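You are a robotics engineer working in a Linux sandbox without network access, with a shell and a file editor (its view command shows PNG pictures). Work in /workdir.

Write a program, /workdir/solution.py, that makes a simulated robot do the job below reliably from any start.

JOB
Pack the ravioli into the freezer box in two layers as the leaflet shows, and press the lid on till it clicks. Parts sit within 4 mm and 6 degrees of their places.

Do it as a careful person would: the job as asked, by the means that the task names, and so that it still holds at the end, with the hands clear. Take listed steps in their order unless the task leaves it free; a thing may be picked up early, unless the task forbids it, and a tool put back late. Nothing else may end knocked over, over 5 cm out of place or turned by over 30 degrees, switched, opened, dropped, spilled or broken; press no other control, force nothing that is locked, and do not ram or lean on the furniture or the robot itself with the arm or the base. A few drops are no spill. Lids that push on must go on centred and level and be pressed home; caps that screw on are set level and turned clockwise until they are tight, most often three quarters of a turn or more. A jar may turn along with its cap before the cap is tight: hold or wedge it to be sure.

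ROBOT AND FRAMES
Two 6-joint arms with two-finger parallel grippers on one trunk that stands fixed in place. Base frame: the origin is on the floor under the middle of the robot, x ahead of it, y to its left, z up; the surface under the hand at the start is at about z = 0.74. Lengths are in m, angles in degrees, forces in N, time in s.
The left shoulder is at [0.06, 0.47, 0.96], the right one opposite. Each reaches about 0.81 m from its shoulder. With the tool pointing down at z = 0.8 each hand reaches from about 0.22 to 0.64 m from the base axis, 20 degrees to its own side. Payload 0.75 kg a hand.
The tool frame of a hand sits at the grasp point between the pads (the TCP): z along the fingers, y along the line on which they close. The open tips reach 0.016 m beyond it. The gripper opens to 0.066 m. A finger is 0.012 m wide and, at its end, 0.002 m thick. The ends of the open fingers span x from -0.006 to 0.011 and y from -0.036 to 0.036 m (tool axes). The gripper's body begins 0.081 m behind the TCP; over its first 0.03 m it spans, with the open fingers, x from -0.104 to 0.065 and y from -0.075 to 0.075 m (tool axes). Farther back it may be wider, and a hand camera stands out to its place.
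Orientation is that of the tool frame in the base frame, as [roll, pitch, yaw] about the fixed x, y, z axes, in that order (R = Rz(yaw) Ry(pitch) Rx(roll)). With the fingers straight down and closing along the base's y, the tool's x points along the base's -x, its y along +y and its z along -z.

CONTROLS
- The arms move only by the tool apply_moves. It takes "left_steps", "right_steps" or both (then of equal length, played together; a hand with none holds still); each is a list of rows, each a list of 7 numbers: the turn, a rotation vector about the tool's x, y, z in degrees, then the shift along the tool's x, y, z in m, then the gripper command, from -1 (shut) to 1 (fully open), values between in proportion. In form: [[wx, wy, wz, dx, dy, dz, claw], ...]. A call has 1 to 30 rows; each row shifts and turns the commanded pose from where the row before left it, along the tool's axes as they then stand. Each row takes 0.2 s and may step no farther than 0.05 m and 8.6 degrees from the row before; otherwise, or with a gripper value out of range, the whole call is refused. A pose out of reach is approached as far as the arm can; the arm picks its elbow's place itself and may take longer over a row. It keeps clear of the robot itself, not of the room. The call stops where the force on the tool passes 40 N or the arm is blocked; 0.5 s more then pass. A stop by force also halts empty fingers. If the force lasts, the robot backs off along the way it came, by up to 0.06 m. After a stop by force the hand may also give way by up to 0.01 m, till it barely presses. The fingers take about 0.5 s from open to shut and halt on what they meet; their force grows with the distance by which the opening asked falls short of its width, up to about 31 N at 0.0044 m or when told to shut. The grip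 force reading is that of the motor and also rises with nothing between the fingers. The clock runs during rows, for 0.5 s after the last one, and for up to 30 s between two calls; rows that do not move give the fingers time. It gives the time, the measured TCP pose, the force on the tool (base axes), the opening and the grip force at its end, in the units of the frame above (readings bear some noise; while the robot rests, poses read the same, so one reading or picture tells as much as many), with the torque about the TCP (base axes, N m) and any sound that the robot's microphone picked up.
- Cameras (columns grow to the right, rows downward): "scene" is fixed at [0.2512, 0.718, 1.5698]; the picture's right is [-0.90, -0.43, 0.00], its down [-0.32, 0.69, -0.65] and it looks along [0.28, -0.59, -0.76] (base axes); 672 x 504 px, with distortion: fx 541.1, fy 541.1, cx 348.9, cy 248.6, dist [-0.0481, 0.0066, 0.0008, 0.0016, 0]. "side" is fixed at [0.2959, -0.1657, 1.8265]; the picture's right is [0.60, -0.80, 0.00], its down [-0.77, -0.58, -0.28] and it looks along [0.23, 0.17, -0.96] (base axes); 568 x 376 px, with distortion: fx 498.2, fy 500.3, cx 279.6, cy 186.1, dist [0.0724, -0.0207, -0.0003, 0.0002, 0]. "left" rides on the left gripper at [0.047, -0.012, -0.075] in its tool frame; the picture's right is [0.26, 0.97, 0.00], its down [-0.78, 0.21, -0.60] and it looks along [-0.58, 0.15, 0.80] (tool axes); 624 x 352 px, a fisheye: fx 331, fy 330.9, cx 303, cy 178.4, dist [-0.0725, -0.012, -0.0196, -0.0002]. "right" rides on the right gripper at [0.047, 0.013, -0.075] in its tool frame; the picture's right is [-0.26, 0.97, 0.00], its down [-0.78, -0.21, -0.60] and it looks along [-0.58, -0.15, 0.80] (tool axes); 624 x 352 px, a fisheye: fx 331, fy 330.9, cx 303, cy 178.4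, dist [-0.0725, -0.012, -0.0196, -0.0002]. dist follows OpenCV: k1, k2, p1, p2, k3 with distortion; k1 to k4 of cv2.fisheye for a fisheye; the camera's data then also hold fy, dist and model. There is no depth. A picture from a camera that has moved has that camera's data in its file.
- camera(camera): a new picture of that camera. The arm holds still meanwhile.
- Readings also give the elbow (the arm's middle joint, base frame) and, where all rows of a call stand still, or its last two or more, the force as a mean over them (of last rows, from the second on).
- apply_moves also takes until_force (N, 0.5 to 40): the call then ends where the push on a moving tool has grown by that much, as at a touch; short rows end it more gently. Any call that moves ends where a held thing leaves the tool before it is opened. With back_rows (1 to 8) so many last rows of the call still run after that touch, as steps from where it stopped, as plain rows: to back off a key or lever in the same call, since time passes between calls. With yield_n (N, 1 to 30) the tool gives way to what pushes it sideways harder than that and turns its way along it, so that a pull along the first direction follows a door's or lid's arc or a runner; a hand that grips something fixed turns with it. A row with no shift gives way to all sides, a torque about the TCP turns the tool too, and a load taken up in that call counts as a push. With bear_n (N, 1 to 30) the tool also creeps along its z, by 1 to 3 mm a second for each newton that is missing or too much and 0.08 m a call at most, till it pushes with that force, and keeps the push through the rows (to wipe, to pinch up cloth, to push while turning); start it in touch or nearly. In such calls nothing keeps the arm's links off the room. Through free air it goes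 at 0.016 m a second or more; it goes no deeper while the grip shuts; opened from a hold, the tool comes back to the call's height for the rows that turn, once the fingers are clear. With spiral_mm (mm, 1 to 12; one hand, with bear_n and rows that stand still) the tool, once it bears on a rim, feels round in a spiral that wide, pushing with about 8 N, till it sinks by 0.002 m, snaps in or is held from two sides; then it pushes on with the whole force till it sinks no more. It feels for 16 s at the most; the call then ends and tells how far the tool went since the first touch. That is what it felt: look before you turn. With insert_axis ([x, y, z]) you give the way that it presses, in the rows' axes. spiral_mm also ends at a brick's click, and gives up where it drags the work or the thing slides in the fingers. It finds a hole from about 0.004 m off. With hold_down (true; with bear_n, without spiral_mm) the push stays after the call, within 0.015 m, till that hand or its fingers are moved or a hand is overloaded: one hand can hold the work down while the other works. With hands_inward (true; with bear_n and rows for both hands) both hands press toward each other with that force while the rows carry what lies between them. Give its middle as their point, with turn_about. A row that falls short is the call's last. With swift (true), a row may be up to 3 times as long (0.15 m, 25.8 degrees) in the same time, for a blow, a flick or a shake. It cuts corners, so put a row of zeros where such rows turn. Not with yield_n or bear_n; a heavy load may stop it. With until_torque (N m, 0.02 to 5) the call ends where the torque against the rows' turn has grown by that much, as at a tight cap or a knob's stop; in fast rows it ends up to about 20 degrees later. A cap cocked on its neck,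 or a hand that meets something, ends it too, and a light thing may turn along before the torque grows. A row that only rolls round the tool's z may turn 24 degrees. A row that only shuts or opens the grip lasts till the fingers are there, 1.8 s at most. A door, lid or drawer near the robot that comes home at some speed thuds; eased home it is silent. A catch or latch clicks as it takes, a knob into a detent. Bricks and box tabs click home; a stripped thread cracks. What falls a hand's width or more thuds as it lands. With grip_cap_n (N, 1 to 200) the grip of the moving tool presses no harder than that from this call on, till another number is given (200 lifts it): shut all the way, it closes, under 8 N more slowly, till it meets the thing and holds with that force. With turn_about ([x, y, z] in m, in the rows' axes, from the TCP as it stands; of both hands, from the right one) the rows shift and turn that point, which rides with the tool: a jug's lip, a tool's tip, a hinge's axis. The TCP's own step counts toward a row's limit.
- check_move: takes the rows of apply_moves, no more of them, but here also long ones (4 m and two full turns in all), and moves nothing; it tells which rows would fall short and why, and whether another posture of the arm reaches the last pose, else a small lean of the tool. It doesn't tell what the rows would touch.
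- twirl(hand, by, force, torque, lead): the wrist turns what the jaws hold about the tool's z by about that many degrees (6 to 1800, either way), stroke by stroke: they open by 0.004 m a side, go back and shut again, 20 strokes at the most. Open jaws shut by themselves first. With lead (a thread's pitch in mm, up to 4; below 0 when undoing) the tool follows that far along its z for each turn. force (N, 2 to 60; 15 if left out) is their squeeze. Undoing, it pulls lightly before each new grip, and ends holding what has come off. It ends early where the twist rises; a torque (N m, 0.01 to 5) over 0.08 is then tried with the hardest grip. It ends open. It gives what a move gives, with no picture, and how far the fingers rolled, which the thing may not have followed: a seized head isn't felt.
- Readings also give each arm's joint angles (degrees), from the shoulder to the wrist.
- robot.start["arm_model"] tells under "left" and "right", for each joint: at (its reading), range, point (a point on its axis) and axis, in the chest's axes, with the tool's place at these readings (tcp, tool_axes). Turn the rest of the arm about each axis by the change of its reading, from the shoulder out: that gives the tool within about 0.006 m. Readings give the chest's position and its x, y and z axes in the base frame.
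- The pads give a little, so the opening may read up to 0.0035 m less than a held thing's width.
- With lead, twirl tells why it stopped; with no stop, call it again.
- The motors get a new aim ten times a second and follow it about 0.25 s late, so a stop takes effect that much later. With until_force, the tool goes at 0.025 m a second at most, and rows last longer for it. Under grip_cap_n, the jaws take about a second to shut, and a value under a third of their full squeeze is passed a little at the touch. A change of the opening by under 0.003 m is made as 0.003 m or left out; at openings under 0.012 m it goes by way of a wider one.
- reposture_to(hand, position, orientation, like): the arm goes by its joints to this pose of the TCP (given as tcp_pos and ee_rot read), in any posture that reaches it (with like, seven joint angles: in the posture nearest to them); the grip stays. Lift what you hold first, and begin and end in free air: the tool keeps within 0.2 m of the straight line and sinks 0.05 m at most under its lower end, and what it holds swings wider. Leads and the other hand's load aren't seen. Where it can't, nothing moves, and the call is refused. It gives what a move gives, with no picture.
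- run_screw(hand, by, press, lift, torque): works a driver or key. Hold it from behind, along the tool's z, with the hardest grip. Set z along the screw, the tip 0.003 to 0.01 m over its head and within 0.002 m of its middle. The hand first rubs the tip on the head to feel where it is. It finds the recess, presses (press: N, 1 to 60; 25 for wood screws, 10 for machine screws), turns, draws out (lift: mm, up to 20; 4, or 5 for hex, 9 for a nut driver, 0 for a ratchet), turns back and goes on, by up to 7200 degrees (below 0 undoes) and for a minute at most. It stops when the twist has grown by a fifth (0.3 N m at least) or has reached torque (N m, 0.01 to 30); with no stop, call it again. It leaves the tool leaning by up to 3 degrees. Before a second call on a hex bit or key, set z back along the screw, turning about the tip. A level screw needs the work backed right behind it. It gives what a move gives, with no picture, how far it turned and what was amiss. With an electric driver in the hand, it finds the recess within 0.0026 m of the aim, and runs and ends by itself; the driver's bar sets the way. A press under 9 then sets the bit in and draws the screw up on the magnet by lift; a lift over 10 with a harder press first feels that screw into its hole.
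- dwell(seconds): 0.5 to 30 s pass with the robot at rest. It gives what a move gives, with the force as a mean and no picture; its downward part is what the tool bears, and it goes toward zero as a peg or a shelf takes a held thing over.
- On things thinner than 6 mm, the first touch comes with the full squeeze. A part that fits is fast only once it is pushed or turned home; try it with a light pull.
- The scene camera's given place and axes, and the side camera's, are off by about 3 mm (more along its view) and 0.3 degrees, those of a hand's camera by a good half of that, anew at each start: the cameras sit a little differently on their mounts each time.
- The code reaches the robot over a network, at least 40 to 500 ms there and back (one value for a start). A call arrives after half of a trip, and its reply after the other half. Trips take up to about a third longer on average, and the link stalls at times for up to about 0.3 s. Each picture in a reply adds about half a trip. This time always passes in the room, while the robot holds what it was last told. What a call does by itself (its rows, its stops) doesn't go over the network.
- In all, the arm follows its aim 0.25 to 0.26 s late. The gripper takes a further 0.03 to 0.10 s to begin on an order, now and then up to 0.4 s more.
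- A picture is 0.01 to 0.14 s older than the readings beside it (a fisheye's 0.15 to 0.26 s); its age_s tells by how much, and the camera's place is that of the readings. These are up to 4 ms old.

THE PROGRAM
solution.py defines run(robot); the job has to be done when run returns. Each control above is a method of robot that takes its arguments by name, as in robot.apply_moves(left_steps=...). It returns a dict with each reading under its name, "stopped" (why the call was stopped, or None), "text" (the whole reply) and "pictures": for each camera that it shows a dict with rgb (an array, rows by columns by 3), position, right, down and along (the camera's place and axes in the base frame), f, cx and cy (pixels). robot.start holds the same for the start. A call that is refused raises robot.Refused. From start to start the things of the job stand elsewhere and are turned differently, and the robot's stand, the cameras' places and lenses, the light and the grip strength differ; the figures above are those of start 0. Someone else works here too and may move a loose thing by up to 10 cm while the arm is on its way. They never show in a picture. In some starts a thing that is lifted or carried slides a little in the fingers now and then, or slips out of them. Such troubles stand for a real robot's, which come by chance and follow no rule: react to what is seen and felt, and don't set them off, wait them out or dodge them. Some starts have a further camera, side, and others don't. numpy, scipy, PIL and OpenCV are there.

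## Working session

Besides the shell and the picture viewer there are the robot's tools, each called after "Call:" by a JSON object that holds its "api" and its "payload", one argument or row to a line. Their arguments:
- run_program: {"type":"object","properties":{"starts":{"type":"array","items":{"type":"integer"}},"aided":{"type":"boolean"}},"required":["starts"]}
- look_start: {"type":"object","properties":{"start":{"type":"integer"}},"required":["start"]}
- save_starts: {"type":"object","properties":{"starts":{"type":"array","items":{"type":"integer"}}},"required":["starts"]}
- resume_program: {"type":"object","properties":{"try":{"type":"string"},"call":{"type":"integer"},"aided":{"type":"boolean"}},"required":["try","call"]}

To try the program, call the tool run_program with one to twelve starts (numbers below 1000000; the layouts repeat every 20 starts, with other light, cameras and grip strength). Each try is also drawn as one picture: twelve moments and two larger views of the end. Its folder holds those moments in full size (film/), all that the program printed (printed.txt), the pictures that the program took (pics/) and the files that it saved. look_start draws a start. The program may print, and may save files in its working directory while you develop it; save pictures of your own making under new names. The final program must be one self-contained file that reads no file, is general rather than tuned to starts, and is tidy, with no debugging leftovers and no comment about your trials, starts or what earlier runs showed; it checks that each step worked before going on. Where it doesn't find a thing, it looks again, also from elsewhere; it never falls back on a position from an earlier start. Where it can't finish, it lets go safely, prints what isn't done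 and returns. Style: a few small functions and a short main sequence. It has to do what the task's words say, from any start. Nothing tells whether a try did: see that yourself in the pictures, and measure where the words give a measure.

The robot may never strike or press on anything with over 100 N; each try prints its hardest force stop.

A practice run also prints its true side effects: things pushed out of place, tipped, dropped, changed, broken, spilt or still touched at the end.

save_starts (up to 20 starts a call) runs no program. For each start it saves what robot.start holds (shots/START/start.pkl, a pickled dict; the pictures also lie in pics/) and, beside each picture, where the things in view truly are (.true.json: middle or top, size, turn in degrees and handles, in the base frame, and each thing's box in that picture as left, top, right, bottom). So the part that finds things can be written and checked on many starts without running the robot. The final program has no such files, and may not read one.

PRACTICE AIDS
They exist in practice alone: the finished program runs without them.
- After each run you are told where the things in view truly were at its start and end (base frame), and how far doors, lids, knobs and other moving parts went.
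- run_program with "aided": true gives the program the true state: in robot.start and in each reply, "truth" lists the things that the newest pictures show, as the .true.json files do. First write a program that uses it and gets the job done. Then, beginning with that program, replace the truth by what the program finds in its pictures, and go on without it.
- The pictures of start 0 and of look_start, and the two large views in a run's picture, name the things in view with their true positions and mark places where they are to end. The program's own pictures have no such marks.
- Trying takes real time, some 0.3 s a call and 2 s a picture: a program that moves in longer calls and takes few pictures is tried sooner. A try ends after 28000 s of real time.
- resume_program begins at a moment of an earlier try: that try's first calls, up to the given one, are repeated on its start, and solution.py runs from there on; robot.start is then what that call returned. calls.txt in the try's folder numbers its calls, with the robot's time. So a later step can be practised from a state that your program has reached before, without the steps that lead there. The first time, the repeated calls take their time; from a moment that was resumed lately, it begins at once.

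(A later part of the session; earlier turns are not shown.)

Call:
{"api": "run_program", "payload": {
  "starts": [132,139,140,123,150,137,138,120,141,142,143,144],
  "aided": true
}}

```text
start 132: the program ran to its end; ended at 320 s after 188 calls; force stops 1, the hardest at 40 N; side effects: none; picture: runs/024_start132/film.png
truly, at the start (base frame, m): freezer box middle [0.525, -0.1, 0.779], turned -90.0 degrees; long divider middle [0.35, -0.1, 0.763], turned -90.0 degrees; short divider middle [0.395, -0.022, 0.763], turned -90.0 degrees; short divider middle [0.395, -0.178, 0.763], turned -90.0 degrees; box shelf middle [0.397, -0.36, 0.765], turned -88.0 degrees; orange raviolo middle [0.431, 0.189, 0.761], turned 132.0 degrees; orange raviolo middle [0.361, 0.315, 0.761], turned 97.0 degrees; orange raviolo middle [0.543, 0.363, 0.749], turned -78.0 degrees; orange raviolo middle [0.6, 0.07, 0.761], turned -29.0 degrees; orange raviolo middle [0.524, 0.224, 0.761], turned -66.0 degrees; orange raviolo middle [0.69, 0.31, 0.749], turned -137.0 degrees; green raviolo middle [0.449, 0.296, 0.761], turned 36.0 degrees; pink raviolo middle [0.404, 0.097, 0.761], turned -158.0 degrees; green raviolo middle [0.616, 0.157, 0.761], turned 95.0 degrees; green raviolo middle [0.514, 0.057, 0.761], turned 37.0 degrees; pink raviolo middle [0.355, 0.189, 0.761], turned 19.0 degrees
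truly, at the end (base frame, m): freezer box middle [0.564, -0.417, 0.779], turned -88.0 degrees; long divider middle [0.564, -0.418, 0.767], turned -88.0 degrees; short divider middle [0.395, -0.022, 0.763], turned -90.0 degrees; short divider middle [0.566, -0.433, 0.79], turned 180.0 degrees; box shelf middle [0.397, -0.36, 0.765], turned -88.0 degrees; orange raviolo middle [0.431, 0.189, 0.761], turned 132.0 degrees; orange raviolo middle [0.361, 0.315, 0.761], turned 97.0 degrees; orange raviolo middle [0.543, 0.363, 0.749], turned -78.0 degrees; orange raviolo middle [0.6, 0.07, 0.761], turned -29.0 degrees; orange raviolo middle [0.524, 0.224, 0.761], turned -66.0 degrees; orange raviolo middle [0.69, 0.31, 0.749], turned -137.0 degrees; green raviolo middle [0.449, 0.296, 0.761], turned 36.0 degrees; pink raviolo middle [0.404, 0.097, 0.761], turned -158.0 degrees; green raviolo middle [0.616, 0.157, 0.761], turned 95.0 degrees; green raviolo middle [0.514, 0.057, 0.761], turned 37.0 degrees; pink raviolo middle [0.355, 0.189, 0.761], turned 19.0 degrees
[86] the short divider is off its place
[118] the short divider is off its place
[143] the short divider does not go down
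[163] the short divider does not go down
[167] the box is out of reach
[171] the box is out of reach
[175] the box is out of reach
[179] the box is out of reach
[184]    !! call 184 stopped: stopped in row 5 (right hand): the force on the tool passed its limit at 40 N (the readings are from after the stop); the commande
[187] Not done: short divider, short divider, orange raviolo, orange raviolo, orange raviolo, orange raviolo, orange raviolo, orange raviolo, shelf, pink raviolo, pink raviolo, green raviolo, green raviolo, green raviolo, green raviolo, lid
[188] END clock 319.3

start 139: the program ran to its end; ended at 1525 s after 792 calls; force stops 0; side effects: none; picture: runs/024_start139/film.png
truly, at the start (base frame, m): freezer box middle [0.535, 0.003, 0.779], turned -168.0 degrees; long divider middle [0.35, 0.0, 0.763], turned -90.0 degrees; short divider middle [0.395, 0.078, 0.763], turned -90.0 degrees; short divider middle [0.395, -0.078, 0.763], turned -90.0 degrees; box shelf middle [0.397, -0.26, 0.765], turned -88.0 degrees; orange raviolo middle [0.354, 0.371, 0.761], turned 157.0 degrees; orange raviolo middle [0.481, 0.247, 0.761], turned 108.0 degrees; orange raviolo middle [0.673, 0.35, 0.749], turned -10.0 degrees; orange raviolo middle [0.607, 0.141, 0.761], turned -62.0 degrees; orange raviolo middle [0.438, 0.447, 0.758], turned -178.0 degrees; orange raviolo middle [0.603, 0.407, 0.761], turned -107.0 degrees; green raviolo middle [0.33, 0.263, 0.761], turned 67.0 degrees; pink raviolo middle [0.446, 0.169, 0.761], turned -26.0 degrees; green raviolo middle [0.665, 0.25, 0.749], turned -99.0 degrees; green raviolo middle [0.529, 0.141, 0.761], turned 168.0 degrees; pink raviolo middle [0.3, 0.129, 0.756], turned -91.0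 degrees
truly, at the end (base frame, m): freezer box middle [0.567, -0.299, 0.779], turned -89.0 degrees; long divider middle [0.567, -0.3, 0.767], turned -89.0 degrees; short divider middle [0.566, -0.268, 0.767], turned -179.0 degrees; box shelf middle [0.566, -0.301, 0.791], turned -89.0 degrees; orange raviolo middle [0.535, -0.363, 0.765], turned -159.0 degrees; orange raviolo middle [0.533, -0.238, 0.765], turned 121.0 degrees; orange raviolo middle [0.534, -0.299, 0.765], turned 45.0 degrees; orange raviolo middle [0.599, -0.362, 0.765], turned -144.0 degrees; orange raviolo middle [0.6, -0.299, 0.765], turned -136.0 degrees; orange raviolo middle [0.599, -0.236, 0.765], turned -125.0 degrees; green raviolo middle [0.537, -0.362, 0.79], turned 146.0 degrees; pink raviolo middle [0.599, -0.299, 0.79], turned -42.0 degrees; green raviolo middle [0.597, -0.237, 0.79], turned -99.0 degrees; green raviolo middle [0.533, -0.24, 0.79], turned -168.0 degrees; pink raviolo middle [0.536, -0.3, 0.79], turned 46.0 degrees; green raviolo middle [0.6, -0.36, 0.79], turned 89.0 degrees
[144]    !! call 144 stopped: stopped in row 5 (right hand): the held thing left the tool; the commanded pose is now the measured one
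[144] the orange raviolo slipped out of the fingers
[271] the orange raviolo is off its place
[383] the orange raviolo is off its place
[536] the pink raviolo was not found
[550] the pink raviolo was not gripped
[787]    !! call 787 heard: snap
[791] The box is packed and its lid has clicked.
[792] END clock 1525.0

start 140: the program ran to its end; ended at 1512 s after 890 calls; force stops 0; side effects: none; picture: runs/024_start140/film.png
truly, at the start (base frame, m): freezer box middle [0.575, 0.0, 0.779], turned -90.0 degrees; long divider middle [0.4, 0.0, 0.763], turned -90.0 degrees; short divider middle [0.445, 0.078, 0.763], turned -90.0 degrees; short divider middle [0.445, -0.078, 0.763], turned -90.0 degrees; box shelf middle [0.447, -0.26, 0.765], turned -88.0 degrees; orange raviolo middle [0.489, 0.452, 0.757], turned -160.0 degrees; orange raviolo middle [0.544, 0.244, 0.761], turned 120.0 degrees; orange raviolo middle [0.735, 0.334, 0.749], turned -34.0 degrees; orange raviolo middle [0.629, 0.168, 0.761], turned -177.0 degrees; orange raviolo middle [0.524, 0.355, 0.761], turned -66.0 degrees; orange raviolo middle [0.605, 0.321, 0.761], turned 90.0 degrees; green raviolo middle [0.382, 0.254, 0.761], turned 86.0 degrees; pink raviolo middle [0.516, 0.16, 0.761], turned -31.0 degrees; green raviolo middle [0.65, 0.248, 0.761], turned -51.0 degrees; green raviolo middle [0.388, 0.178, 0.761], turned -20.0 degrees; pink raviolo middle [0.378, 0.366, 0.761], turned 53.0 degrees
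truly, at the end (base frame, m): freezer box middle [0.589, -0.308, 0.779], turned -88.0 degrees; long divider middle [0.589, -0.309, 0.767], turned -88.0 degrees; short divider middle [0.587, -0.277, 0.767], turned -178.0 degrees; box shelf middle [0.589, -0.308, 0.791], turned 92.0 degrees; orange raviolo middle [0.547, -0.249, 0.765], turned -57.0 degrees; orange raviolo middle [0.625, -0.369, 0.765], turned 39.0 degrees; orange raviolo middle [0.623, -0.244, 0.765], turned -51.0 degrees; orange raviolo middle [0.558, -0.374, 0.765], turned 37.0 degrees; orange raviolo middle [0.553, -0.312, 0.765], turned -56.0 degrees; orange raviolo middle [0.621, -0.307, 0.765], turned 43.0 degrees; green raviolo middle [0.623, -0.369, 0.79], turned -12.0 degrees; pink raviolo middle [0.62, -0.306, 0.79], turned -68.0 degrees; green raviolo middle [0.618, -0.245, 0.79], turned -44.0 degrees; green raviolo middle [0.561, -0.372, 0.79], turned 149.0 degrees; pink raviolo middle [0.558, -0.311, 0.79], turned 106.0 degrees; green raviolo middle [0.555, -0.248, 0.79], turned -120.0 degrees
[172] the orange raviolo is off its place
[199] the orange raviolo is off its place
[320] the orange raviolo is off its place
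[441] the orange raviolo is off its place
[528] the shelf does not go down
[539] the shelf does not go down
[780] the green raviolo is off its place
[819] the green raviolo was not found
[885]    !! call 885 heard: snap
[889] The box is packed and its lid has clicked.
[890] END clock 1512.4

start 123: the program ran to its end; ended at 1698 s after 799 calls; force stops 0; side effects: none; picture: runs/024_start123/film.png
truly, at the start (base frame, m): freezer box middle [0.526, -0.173, 0.779], turned 63.0 degrees; long divider middle [0.35, -0.15, 0.763], turned -90.0 degrees; short divider middle [0.395, -0.072, 0.763], turned -90.0 degrees; short divider middle [0.395, -0.228, 0.763], turned -90.0 degrees; box shelf middle [0.397, -0.41, 0.765], turned -88.0 degrees; orange raviolo middle [0.364, 0.3, 0.757], turned 172.0 degrees; orange raviolo middle [0.303, -0.03, 0.757], turned 105.0 degrees; orange raviolo middle [0.527, 0.274, 0.761], turned -10.0 degrees; orange raviolo middle [0.559, 0.018, 0.761], turned 84.0 degrees; orange raviolo middle [0.445, 0.304, 0.756], turned -118.0 degrees; orange raviolo middle [0.66, 0.214, 0.749], turned -173.0 degrees; green raviolo middle [0.319, 0.188, 0.761], turned 17.0 degrees; pink raviolo middle [0.446, 0.019, 0.761], turned -26.0 degrees; green raviolo middle [0.616, 0.086, 0.761], turned -109.0 degrees; green raviolo middle [0.348, 0.057, 0.761], turned -13.0 degrees; pink raviolo middle [0.447, 0.184, 0.761], turned -178.0 degrees
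truly, at the end (base frame, m): freezer box middle [0.549, -0.445, 0.779], turned 90.0 degrees; long divider middle [0.549, -0.444, 0.767], turned -90.0 degrees; short divider middle [0.549, -0.414, 0.767], turned -180.0 degrees; short divider middle [0.549, -0.476, 0.767], turned 0.0 degrees; box shelf middle [0.548, -0.444, 0.791], turned -90.0 degrees; orange raviolo middle [0.518, -0.507, 0.765], turned 120.0 degrees; orange raviolo middle [0.582, -0.443, 0.765], turned 55.0 degrees; orange raviolo middle [0.516, -0.445, 0.765], turned 56.0 degrees; orange raviolo middle [0.516, -0.382, 0.765], turned 61.0 degrees; orange raviolo middle [0.581, -0.506, 0.765], turned -90.0 degrees; orange raviolo middle [0.581, -0.38, 0.765], turned -176.0 degrees; green raviolo middle [0.519, -0.505, 0.79], turned 34.0 degrees; pink raviolo middle [0.518, -0.445, 0.79], turned -1.0 degrees; green raviolo middle [0.58, -0.383, 0.79], turned 151.0 degrees; green raviolo middle [0.517, -0.383, 0.79], turned -63.0 degrees; pink raviolo middle [0.581, -0.443, 0.79], turned -144.0 degrees
[12]    !! call 12 stopped: stopped in row 6 (right hand): the held thing left the tool; the commanded pose is now the measured one
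[12] the lid slipped out of the fingers
[154]    !! call 154 stopped: stopped in row 19 (left hand): the held thing left the tool; the commanded pose is now the measured one
[154]    !! call 154 heard: thud
[154] the orange raviolo slipped out of the fingers
[172]    !! call 172 stopped: stopped in row 7 (right hand): the held thing left the tool; the commanded pose is now the measured one
[172] the orange raviolo slipped out of the fingers
[288] the orange raviolo is off its place
[375] the orange raviolo is off its place
[582] the green raviolo is off its place
[694] the green raviolo is off its place
[719] the green raviolo is off its place
[794]    !! call 794 heard: snap
[798] The box is packed and its lid has clicked.
[799] END clock 1697.1

start 150: the program ran to its end; ended at 1281 s after 781 calls; force stops 0; side effects: none; picture: runs/024_start150/film.png
truly, at the start (base frame, m): freezer box middle [0.544, 0.045, 0.779], turned -94.0 degrees; long divider middle [0.391, 0.063, 0.763], turned -91.0 degrees; short divider middle [0.436, 0.141, 0.763], turned -91.0 degrees; short divider middle [0.435, -0.015, 0.763], turned -91.0 degrees; box shelf middle [0.435, -0.197, 0.765], turned -89.0 degrees; orange raviolo middle [0.371, 0.363, 0.761], turned -103.0 degrees; orange raviolo middle [0.387, 0.434, 0.761], turned -162.0 degrees; orange raviolo middle [0.581, 0.419, 0.761], turned -4.0 degrees; orange raviolo middle [0.642, 0.231, 0.761], turned -30.0 degrees; orange raviolo middle [0.446, 0.289, 0.761], turned -25.0 degrees; orange raviolo middle [0.734, 0.502, 0.749], turned 45.0 degrees; green raviolo middle [0.563, 0.347, 0.761], turned -93.0 degrees; pink raviolo middle [0.379, 0.208, 0.761], turned -77.0 degrees; green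 raviolo middle [0.643, 0.308, 0.761], turned -51.0 degrees; green raviolo middle [0.566, 0.232, 0.761], turned -18.0 degrees; pink raviolo middle [0.464, 0.487, 0.761], turned -115.0 degrees
truly, at the end (base frame, m): freezer box middle [0.588, -0.256, 0.779], turned -90.0 degrees; long divider middle [0.587, -0.256, 0.767], turned -90.0 degrees; short divider middle [0.587, -0.225, 0.767], turned 180.0 degrees; short divider middle [0.587, -0.288, 0.767], turned 180.0 degrees; box shelf middle [0.587, -0.257, 0.791], turned -90.0 degrees; orange raviolo middle [0.556, -0.319, 0.765], turned 60.0 degrees; orange raviolo middle [0.619, -0.318, 0.765], turned 92.0 degrees; orange raviolo middle [0.62, -0.256, 0.765], turned -54.0 degrees; orange raviolo middle [0.619, -0.194, 0.765], turned -91.0 degrees; orange raviolo middle [0.557, -0.194, 0.765], turned 60.0 degrees; orange raviolo middle [0.556, -0.254, 0.765], turned 71.0 degrees; green raviolo middle [0.618, -0.197, 0.79], turned -89.0 degrees; pink raviolo middle [0.557, -0.257, 0.79], turned -40.0 degrees; green raviolo middle [0.557, -0.195, 0.79], turned -28.0 degrees; green raviolo middle [0.556, -0.318, 0.79], turned 177.0 degrees; pink raviolo middle [0.617, -0.258, 0.79], turned 95.0 degrees
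[225] the orange raviolo is off its place
[706] the green raviolo is off its place
[776]    !! call 776 heard: snap
[780] The box is packed and its lid has clicked.
[781] END clock 1281.2

start 137: the program ran to its end; ended at 1437 s after 832 calls; force stops 0; side effects: none; picture: runs/024_start137/film.png
truly, at the start (base frame, m): freezer box middle [0.472, -0.031, 0.779], turned 6.0 degrees; long divider middle [0.3, -0.05, 0.763], turned -90.0 degrees; short divider middle [0.345, 0.028, 0.763], turned -90.0 degrees; short divider middle [0.345, -0.128, 0.763], turned -90.0 degrees; box shelf middle [0.347, -0.31, 0.765], turned -88.0 degrees; orange raviolo middle [0.373, 0.355, 0.761], turned 80.0 degrees; orange raviolo middle [0.352, 0.232, 0.761], turned -67.0 degrees; orange raviolo middle [0.481, 0.381, 0.761], turned -170.0 degrees; orange raviolo middle [0.55, 0.12, 0.761], turned -29.0 degrees; orange raviolo middle [0.434, 0.283, 0.761], turned -154.0 degrees; orange raviolo middle [0.634, 0.399, 0.749], turned 31.0 degrees; green raviolo middle [0.473, 0.195, 0.761], turned -9.0 degrees; pink raviolo middle [0.287, 0.132, 0.761], turned -21.0 degrees; green raviolo middle [0.646, 0.205, 0.749], turned -143.0 degrees; green raviolo middle [0.473, 0.121, 0.761], turned -17.0 degrees; pink raviolo middle [0.279, 0.24, 0.761], turned -66.0 degrees
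truly, at the end (base frame, m): freezer box middle [0.503, -0.34, 0.779], turned 90.0 degrees; long divider middle [0.502, -0.34, 0.767], turned -90.0 degrees; short divider middle [0.502, -0.309, 0.767], turned -179.0 degrees; short divider middle [0.502, -0.371, 0.767], turned -180.0 degrees; box shelf middle [0.502, -0.34, 0.791], turned -90.0 degrees; orange raviolo middle [0.534, -0.402, 0.765], turned 43.0 degrees; orange raviolo middle [0.534, -0.277, 0.765], turned -49.0 degrees; orange raviolo middle [0.47, -0.341, 0.765], turned -81.0 degrees; orange raviolo middle [0.469, -0.279, 0.765], turned -33.0 degrees; orange raviolo middle [0.535, -0.339, 0.765], turned -167.0 degrees; orange raviolo middle [0.47, -0.404, 0.765], turned 85.0 degrees; green raviolo middle [0.533, -0.4, 0.79], turned -60.0 degrees; pink raviolo middle [0.533, -0.339, 0.79], turned -90.0 degrees; green raviolo middle [0.47, -0.28, 0.79], turned -170.0 degrees; green raviolo middle [0.473, -0.401, 0.79], turned 51.0 degrees; pink raviolo middle [0.472, -0.341, 0.79], turned -103.0 degrees
[12]    !! call 12 stopped: stopped in row 6 (right hand): the held thing left the tool; the commanded pose is now the measured one
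[12] the lid slipped out of the fingers
[173] the orange raviolo is off its place
[236]    !! call 236 stopped: stopped in row 5 (right hand): the held thing left the tool; the commanded pose is now the measured one
[236] the orange raviolo slipped out of the fingers
[451]    !! call 451 stopped: stopped in row 6 (right hand): the held thing left the tool; the commanded pose is now the measured one
[451] the shelf slipped out of the fingers
[528] the pink raviolo is off its place
[742] the green raviolo is off its place
[827]    !! call 827 heard: snap
[831] The box is packed and its lid has clicked.
[832] END clock 1436.4

start 138: the program ran to its end; ended at 1645 s after 893 calls; force stops 0; side effects: none; picture: runs/024_start138/film.png
truly, at the start (base frame, m): freezer box middle [0.503, 0.071, 0.779], turned -98.0 degrees; long divider middle [0.35, 0.05, 0.763], turned -90.0 degrees; short divider middle [0.395, 0.128, 0.763], turned -90.0 degrees; short divider middle [0.395, -0.028, 0.763], turned -90.0 degrees; box shelf middle [0.397, -0.21, 0.765], turned -88.0 degrees; orange raviolo middle [0.35, 0.443, 0.761], turned 90.0 degrees; orange raviolo middle [0.484, 0.499, 0.757], turned 106.0 degrees; orange raviolo middle [0.594, 0.542, 0.749], turned 7.0 degrees; orange raviolo middle [0.566, 0.228, 0.761], turned -178.0 degrees; orange raviolo middle [0.301, 0.314, 0.756], turned 78.0 degrees; orange raviolo middle [0.673, 0.506, 0.749], turned -163.0 degrees; green raviolo middle [0.521, 0.314, 0.761], turned 112.0 degrees; pink raviolo middle [0.494, 0.22, 0.761], turned -166.0 degrees; green raviolo middle [0.62, 0.309, 0.761], turned 126.0 degrees; green raviolo middle [0.346, 0.201, 0.761], turned 0.0 degrees; pink raviolo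 middle [0.418, 0.478, 0.761], turned -4.0 degrees
truly, at the end (base frame, m): freezer box middle [0.573, -0.247, 0.779], turned -92.0 degrees; long divider middle [0.572, -0.247, 0.767], turned -92.0 degrees; short divider middle [0.574, -0.216, 0.767], turned 178.0 degrees; short divider middle [0.572, -0.278, 0.767], turned 178.0 degrees; box shelf middle [0.572, -0.246, 0.791], turned 88.0 degrees; orange raviolo middle [0.606, -0.186, 0.765], turned -30.0 degrees; orange raviolo middle [0.605, -0.248, 0.765], turned -22.0 degrees; orange raviolo middle [0.604, -0.309, 0.765], turned -93.0 degrees; orange raviolo middle [0.539, -0.184, 0.765], turned -178.0 degrees; orange raviolo middle [0.54, -0.308, 0.765], turned 137.0 degrees; orange raviolo middle [0.539, -0.247, 0.765], turned -164.0 degrees; green raviolo middle [0.605, -0.186, 0.79], turned 41.0 degrees; pink raviolo middle [0.541, -0.247, 0.79], turned -120.0 degrees; green raviolo middle [0.543, -0.186, 0.79], turned 112.0 degrees; green raviolo middle [0.541, -0.308, 0.79], turned 79.0 degrees; pink raviolo middle [0.603, -0.247, 0.79], turned -135.0 degrees
[173] the orange raviolo is off its place
[402] the orange raviolo is off its place
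[415] something holds the right hand up
[431] something holds the right hand up
[672] the green raviolo is off its place
[793] the green raviolo is off its place
[818] the green raviolo is off its place
[888]    !! call 888 heard: snap
[892] The box is packed and its lid has clicked.
[893] END clock 1644.9

start 120: the program ran to its end; ended at 1435 s after 791 calls; force stops 0; side effects: none; picture: runs/024_start120/film.png
truly, at the start (base frame, m): freezer box middle [0.575, 0.0, 0.779], turned -90.0 degrees; long divider middle [0.4, 0.0, 0.763], turned -90.0 degrees; short divider middle [0.445, 0.078, 0.763], turned -90.0 degrees; short divider middle [0.445, -0.078, 0.763], turned -90.0 degrees; box shelf middle [0.447, -0.26, 0.765], turned -88.0 degrees; orange raviolo middle [0.489, 0.452, 0.757], turned -160.0 degrees; orange raviolo middle [0.544, 0.244, 0.761], turned 120.0 degrees; orange raviolo middle [0.735, 0.334, 0.749], turned -34.0 degrees; orange raviolo middle [0.629, 0.168, 0.761], turned -177.0 degrees; orange raviolo middle [0.524, 0.355, 0.761], turned -66.0 degrees; orange raviolo middle [0.605, 0.321, 0.761], turned 90.0 degrees; green raviolo middle [0.382, 0.254, 0.761], turned 86.0 degrees; pink raviolo middle [0.516, 0.16, 0.761], turned -31.0 degrees; green raviolo middle [0.65, 0.248, 0.761], turned -51.0 degrees; green raviolo middle [0.388, 0.178, 0.761], turned -20.0 degrees; pink raviolo middle [0.378, 0.366, 0.761], turned 53.0 degrees
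truly, at the end (base frame, m): freezer box middle [0.597, -0.302, 0.779], turned -90.0 degrees; long divider middle [0.596, -0.303, 0.767], turned -90.0 degrees; short divider middle [0.596, -0.271, 0.767], turned -180.0 degrees; short divider middle [0.596, -0.333, 0.767], turned -180.0 degrees; box shelf middle [0.597, -0.302, 0.791], turned 90.0 degrees; orange raviolo middle [0.561, -0.241, 0.765], turned -66.0 degrees; orange raviolo middle [0.628, -0.366, 0.765], turned 37.0 degrees; orange raviolo middle [0.629, -0.303, 0.765], turned -63.0 degrees; orange raviolo middle [0.563, -0.365, 0.765], turned 20.0 degrees; orange raviolo middle [0.563, -0.303, 0.765], turned -66.0 degrees; orange raviolo middle [0.629, -0.241, 0.765], turned 89.0 degrees; green raviolo middle [0.626, -0.364, 0.79], turned -16.0 degrees; pink raviolo middle [0.627, -0.303, 0.79], turned -65.0 degrees; green raviolo middle [0.627, -0.243, 0.79], turned -118.0 degrees; green raviolo middle [0.564, -0.364, 0.79], turned 148.0 degrees; pink raviolo middle [0.564, -0.303, 0.79], turned 95.0 degrees
[117] the short divider is off its place
[140] the orange raviolo slipped out of the fingers
[156] the orange raviolo was not found
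[169] the orange raviolo was not found
[197] the orange raviolo is not where it was
[463] the shelf does not go down
[723] the green raviolo was not found
[786]    !! call 786 heard: snap
[790] The box is packed and its lid has clicked.
[791] END clock 1435.1

start 141: the program ran to its end; ended at 1517 s after 816 calls; force stops 0; side effects: none; picture: runs/024_start141/film.png
truly, at the start (base frame, m): freezer box middle [0.526, -0.02, 0.779], turned 21.0 degrees; long divider middle [0.345, 0.003, 0.763], turned -90.0 degrees; short divider middle [0.39, 0.081, 0.763], turned -90.0 degrees; short divider middle [0.389, -0.075, 0.763], turned -90.0 degrees; box shelf middle [0.391, -0.257, 0.765], turned -88.0 degrees; orange raviolo middle [0.511, 0.399, 0.761], turned -1.0 degrees; orange raviolo middle [0.359, 0.395, 0.761], turned -35.0 degrees; orange raviolo middle [0.676, 0.429, 0.749], turned -26.0 degrees; orange raviolo middle [0.58, 0.17, 0.761], turned 118.0 degrees; orange raviolo middle [0.398, 0.263, 0.761], turned 140.0 degrees; orange raviolo middle [0.578, 0.367, 0.761], turned 5.0 degrees; green raviolo middle [0.295, 0.254, 0.756], turned 89.0 degrees; pink raviolo middle [0.47, 0.176, 0.761], turned 28.0 degrees; green raviolo middle [0.596, 0.25, 0.761], turned -51.0 degrees; green raviolo middle [0.331, 0.148, 0.761], turned 110.0 degrees; pink raviolo middle [0.505, 0.274, 0.761], turned -133.0 degrees
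truly, at the end (base frame, m): freezer box middle [0.548, -0.286, 0.779], turned 90.0 degrees; long divider middle [0.547, -0.286, 0.767], turned -90.0 degrees; short divider middle [0.547, -0.255, 0.767], turned -180.0 degrees; short divider middle [0.547, -0.318, 0.767], turned 180.0 degrees; box shelf middle [0.547, -0.287, 0.791], turned -90.0 degrees; orange raviolo middle [0.581, -0.287, 0.765], turned -11.0 degrees; orange raviolo middle [0.58, -0.351, 0.765], turned -172.0 degrees; orange raviolo middle [0.58, -0.224, 0.765], turned -36.0 degrees; orange raviolo middle [0.516, -0.35, 0.765], turned -150.0 degrees; orange raviolo middle [0.515, -0.224, 0.765], turned 147.0 degrees; orange raviolo middle [0.515, -0.287, 0.765], turned 32.0 degrees; green raviolo middle [0.579, -0.349, 0.79], turned 12.0 degrees; pink raviolo middle [0.516, -0.287, 0.79], turned 74.0 degrees; green raviolo middle [0.517, -0.348, 0.79], turned 146.0 degrees; pink raviolo middle [0.579, -0.287, 0.79], turned -163.0 degrees; green raviolo middle [0.516, -0.225, 0.79], turned -177.0 degrees
[240] the orange raviolo is not where it was
[488] the pink raviolo is off its place
[658] the green raviolo is off its place
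[743] the green raviolo was not found
[811]    !! call 811 heard: snap
[815] The box is packed and its lid has clicked.
[816] END clock 1516.1

start 142: the program ran to its end; ended at 1492 s after 766 calls; force stops 0; side effects: none; picture: runs/024_start142/film.png
truly, at the start (base frame, m): freezer box middle [0.438, -0.049, 0.779], turned 87.0 degrees; long divider middle [0.293, -0.041, 0.763], turned -90.0 degrees; short divider middle [0.338, 0.037, 0.763], turned -90.0 degrees; short divider middle [0.337, -0.119, 0.763], turned -90.0 degrees; box shelf middle [0.338, -0.301, 0.765], turned -88.0 degrees; orange raviolo middle [0.284, 0.29, 0.761], turned -53.0 degrees; orange raviolo middle [0.396, 0.219, 0.761], turned -78.0 degrees; orange raviolo middle [0.498, 0.381, 0.761], turned -103.0 degrees; orange raviolo middle [0.543, 0.128, 0.761], turned -29.0 degrees; orange raviolo middle [0.469, 0.282, 0.761], turned -66.0 degrees; orange raviolo middle [0.543, 0.278, 0.761], turned -29.0 degrees; green raviolo middle [0.388, 0.289, 0.761], turned 13.0 degrees; pink raviolo middle [0.299, 0.147, 0.761], turned 87.0 degrees; green raviolo middle [0.544, 0.206, 0.761], turned -51.0 degrees; green raviolo middle [0.469, 0.153, 0.761], turned 94.0 degrees; pink raviolo middle [0.343, 0.409, 0.757], turned -31.0 degrees
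truly, at the end (base frame, m): freezer box middle [0.483, -0.342, 0.779], turned 90.0 degrees; long divider middle [0.482, -0.343, 0.767], turned -90.0 degrees; short divider middle [0.482, -0.311, 0.767], turned 180.0 degrees; short divider middle [0.482, -0.374, 0.767], turned 180.0 degrees; box shelf middle [0.482, -0.342, 0.791], turned -90.0 degrees; orange raviolo middle [0.514, -0.404, 0.765], turned -99.0 degrees; orange raviolo middle [0.515, -0.28, 0.765], turned -36.0 degrees; orange raviolo middle [0.513, -0.342, 0.765], turned -106.0 degrees; orange raviolo middle [0.451, -0.342, 0.765], turned -54.0 degrees; green raviolo middle [0.512, -0.281, 0.79], turned 6.0 degrees; pink raviolo middle [0.512, -0.342, 0.79], turned 54.0 degrees; green raviolo middle [0.451, -0.283, 0.79], turned -74.0 degrees; green raviolo middle [0.451, -0.403, 0.79], turned 135.0 degrees; pink raviolo middle [0.451, -0.343, 0.79], turned 27.0 degrees; green raviolo middle [0.512, -0.404, 0.79], turned -93.0 degrees; freezer box lid middle [0.483, -0.342, 0.812], turned 90.0 degrees
[295] the orange raviolo is off its place
[348] the orange raviolo is off its place
[582] the green raviolo is off its place
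[761]    !! call 761 heard: snap
[765] The box is packed and its lid has clicked.
[766] END clock 1491.0

start 143: the program ran to its end; ended at 307 s after 152 calls; force stops 0; side effects: none; picture: runs/024_start143/film.png
truly, at the start (base frame, m): freezer box middle [0.526, -0.173, 0.779], turned 63.0 degrees; long divider middle [0.35, -0.15, 0.763], turned -90.0 degrees; short divider middle [0.395, -0.072, 0.763], turned -90.0 degrees; short divider middle [0.395, -0.228, 0.763], turned -90.0 degrees; box shelf middle [0.397, -0.41, 0.765], turned -88.0 degrees; orange raviolo middle [0.364, 0.3, 0.757], turned 172.0 degrees; orange raviolo middle [0.303, -0.03, 0.757], turned 105.0 degrees; orange raviolo middle [0.527, 0.274, 0.761], turned -10.0 degrees; orange raviolo middle [0.559, 0.018, 0.761], turned 84.0 degrees; orange raviolo middle [0.445, 0.304, 0.756], turned -118.0 degrees; orange raviolo middle [0.66, 0.214, 0.749], turned -173.0 degrees; green raviolo middle [0.319, 0.188, 0.761], turned 17.0 degrees; pink raviolo middle [0.446, 0.019, 0.761], turned -26.0 degrees; green raviolo middle [0.616, 0.086, 0.761], turned -109.0 degrees; green raviolo middle [0.348, 0.057, 0.761], turned -13.0 degrees; pink raviolo middle [0.447, 0.184, 0.761], turned -178.0 degrees
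truly, at the end (base frame, m): freezer box middle [0.544, -0.44, 0.779], turned 90.0 degrees; long divider middle [0.543, -0.48, 0.798], turned -89.0 degrees; short divider middle [0.395, -0.072, 0.763], turned -90.0 degrees; short divider middle [0.395, -0.228, 0.763], turned -90.0 degrees; box shelf middle [0.397, -0.41, 0.765], turned -88.0 degrees; orange raviolo middle [0.364, 0.3, 0.757], turned 171.0 degrees; orange raviolo middle [0.303, -0.03, 0.757], turned 105.0 degrees; orange raviolo middle [0.527, 0.274, 0.761], turned -10.0 degrees; orange raviolo middle [0.559, 0.018, 0.761], turned 84.0 degrees; orange raviolo middle [0.445, 0.305, 0.756], turned -118.0 degrees; orange raviolo middle [0.66, 0.214, 0.749], turned -173.0 degrees; green raviolo middle [0.319, 0.188, 0.761], turned 17.0 degrees; pink raviolo middle [0.446, 0.019, 0.761], turned -26.0 degrees; green raviolo middle [0.616, 0.086, 0.761], turned -109.0 degrees; green raviolo middle [0.348, 0.057, 0.761], turned -13.0 degrees; pink raviolo middle [0.447, 0.184, 0.761], turned -178.0 degrees
[46]    !! call 46 stopped: stopped in row 1 (right hand): the held thing left the tool; the commanded pose is now the measured one
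[46] the long divider slipped out of the fingers
[64] the long divider is not where it was
[79] the long divider is not where it was
[98] something holds the right hand up
[112] the long divider is not where it was
[123] the long divider is not where it was
[134] the long divider is not where it was
[145] the long divider is not where it was
[151] Not done: long divider, short divider, short divider, orange raviolo, orange raviolo, orange raviolo, orange raviolo, orange raviolo, orange raviolo, shelf, pink raviolo, pink raviolo, green raviolo, green raviolo, green raviolo, green raviolo, lid
[152] END clock 306.1

start 144: the program ran to its end; ended at 1930 s after 884 calls; force stops 0; side effects: none; picture: runs/024_start144/film.png
truly, at the start (base frame, m): freezer box middle [0.525, -0.05, 0.779], turned -90.0 degrees; long divider middle [0.35, -0.05, 0.763], turned -90.0 degrees; short divider middle [0.395, 0.028, 0.763], turned -90.0 degrees; short divider middle [0.395, -0.128, 0.763], turned -90.0 degrees; box shelf middle [0.355, -0.302, 0.765], turned -96.0 degrees; orange raviolo middle [0.366, 0.396, 0.758], turned -66.0 degrees; orange raviolo middle [0.352, 0.224, 0.761], turned -7.0 degrees; orange raviolo middle [0.536, 0.384, 0.761], turned 26.0 degrees; orange raviolo middle [0.6, 0.12, 0.761], turned -29.0 degrees; orange raviolo middle [0.369, 0.292, 0.761], turned 82.0 degrees; orange raviolo middle [0.627, 0.355, 0.761], turned 79.0 degrees; green raviolo middle [0.513, 0.267, 0.761], turned -178.0 degrees; pink raviolo middle [0.382, 0.149, 0.761], turned 136.0 degrees; green raviolo middle [0.6, 0.198, 0.761], turned -51.0 degrees; green raviolo middle [0.483, 0.105, 0.761], turned 59.0 degrees; pink raviolo middle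 [0.442, 0.264, 0.761], turned 60.0 degrees
truly, at the end (base frame, m): freezer box middle [0.555, -0.344, 0.779], turned -90.0 degrees; long divider middle [0.555, -0.344, 0.767], turned -90.0 degrees; short divider middle [0.556, -0.312, 0.767], turned 180.0 degrees; short divider middle [0.555, -0.374, 0.767], turned 180.0 degrees; box shelf middle [0.555, -0.343, 0.791], turned -90.0 degrees; orange raviolo middle [0.588, -0.407, 0.765], turned -69.0 degrees; orange raviolo middle [0.524, -0.407, 0.765], turned 76.0 degrees; orange raviolo middle [0.523, -0.343, 0.765], turned 147.0 degrees; orange raviolo middle [0.589, -0.344, 0.765], turned -81.0 degrees; orange raviolo middle [0.524, -0.28, 0.765], turned 81.0 degrees; orange raviolo middle [0.59, -0.281, 0.765], turned -16.0 degrees; pink raviolo middle [0.523, -0.344, 0.79], turned -156.0 degrees; green raviolo middle [0.524, -0.281, 0.79], turned -60.0 degrees; green raviolo middle [0.586, -0.405, 0.79], turned 27.0 degrees; pink raviolo middle [0.586, -0.344, 0.79], turned 36.0 degrees; green raviolo middle [0.522, -0.406, 0.79], turned 83.0 degrees
[229] the orange raviolo is not where it was
[262] the orange raviolo is off its place
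[291] the orange raviolo is off its place
[318] the orange raviolo is off its place
[347] the orange raviolo is off its place
[460] the orange raviolo is off its place
[605] the pink raviolo is off its place
[879]    !! call 879 heard: snap
[883] The box is packed and its lid has clicked.
[884] END clock 1928.9
```

```bash
cd /workdir && cat fin.py && python3 fin.py 024
```

```text
"""fin.py RUNPREFIX: last known true offsets (mm) of the ravioli from their cells; box frame from box+dividers"""
from ov import *
def boxframe(T):
    B=[t for t in T or [] if t['name']=='freezer box']
    if not B: return None
    c=np.array(B[0]['centre']); P=[t for t in T if 'divider' in t['name'] and norm(np.array(t['centre'])[:2]-c[:2])<0.04 and t['centre'][2]<0.77]
    yaw=np.mean([wrap(t['yaw']-90+90*('short' in t['name']),180)+90 for t in P+B])
    return frame(c*(1,1,0),yaw)
def offs(T):
    b=boxframe(T); out={}
    if b is None: return out
    for t in T:
        p=apply(inv(b),t['centre'])*1000
        if 'raviol' in t['name'] and abs(p[0])<95 and abs(p[1])<65 and p[2]<800:
            up=p[2]>778; i=int(np.clip(round(p[0]/62),-1,1)); c=np.array([i*(61.3 if up else 62),np.sign(p[1])*(31.2 if up else 32)])
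            out[(int(up),i,int(np.sign(p[1])))]=p[:2]-c
    return out
if __name__=='__main__':
  for d in sorted(glob.glob(f'runs/{sys.argv[1]}*')):
    L=load(d[5:]); last={}
    for e in L: last.update(offs(e['truth']))
    print(d[-3:],' '.join(f'{norm(last[k]):.1f}' for k in sorted(last)),'MAX',round(max([norm(v) for v in last.values()] or [0]),1))
120 2.2 2.2 1.0 2.2 1.0 4.1 2.3 1.9 1.6 2.1 2.6 MAX 4.1
123 1.0 1.0 2.2 1.0 3.0 1.4 1.8 2.2 0.2 0.7 1.1 MAX 3.0
132  MAX 0
137 1.3 2.3 0.9 1.3 1.1 1.9 1.9 1.0 1.5 0.9 1.9 MAX 2.3
138 1.6 1.2 0.1 2.3 1.2 4.2 3.3 1.6 1.6 1.4 1.6 1.7 MAX 4.2
139 1.9 1.8 1.1 1.1 1.2 1.0 1.8 1.2 1.0 0.5 0.2 2.5 MAX 2.5
140 1.9 3.2 0.1 4.9 4.3 8.1 1.1 2.0 0.9 1.9 0.6 MAX 8.1
141 3.0 2.0 1.4 1.4 0.0 1.0 1.7 0.7 1.0 1.3 1.3 MAX 3.0
142 1.0 1.0 2.0 0.0 0.0 1.4 2.6 0.9 2.2 1.3 2.2 2.4 MAX 2.6
143  MAX 0
144 1.4 1.4 2.0 1.0 3.2 2.2 0.4 0.2 0.8 0.4 1.7 MAX 3.2
150 1.0 1.0 0.0 2.0 1.0 1.0 1.1 3.0 1.0 2.6 0.4 MAX 3.0
```

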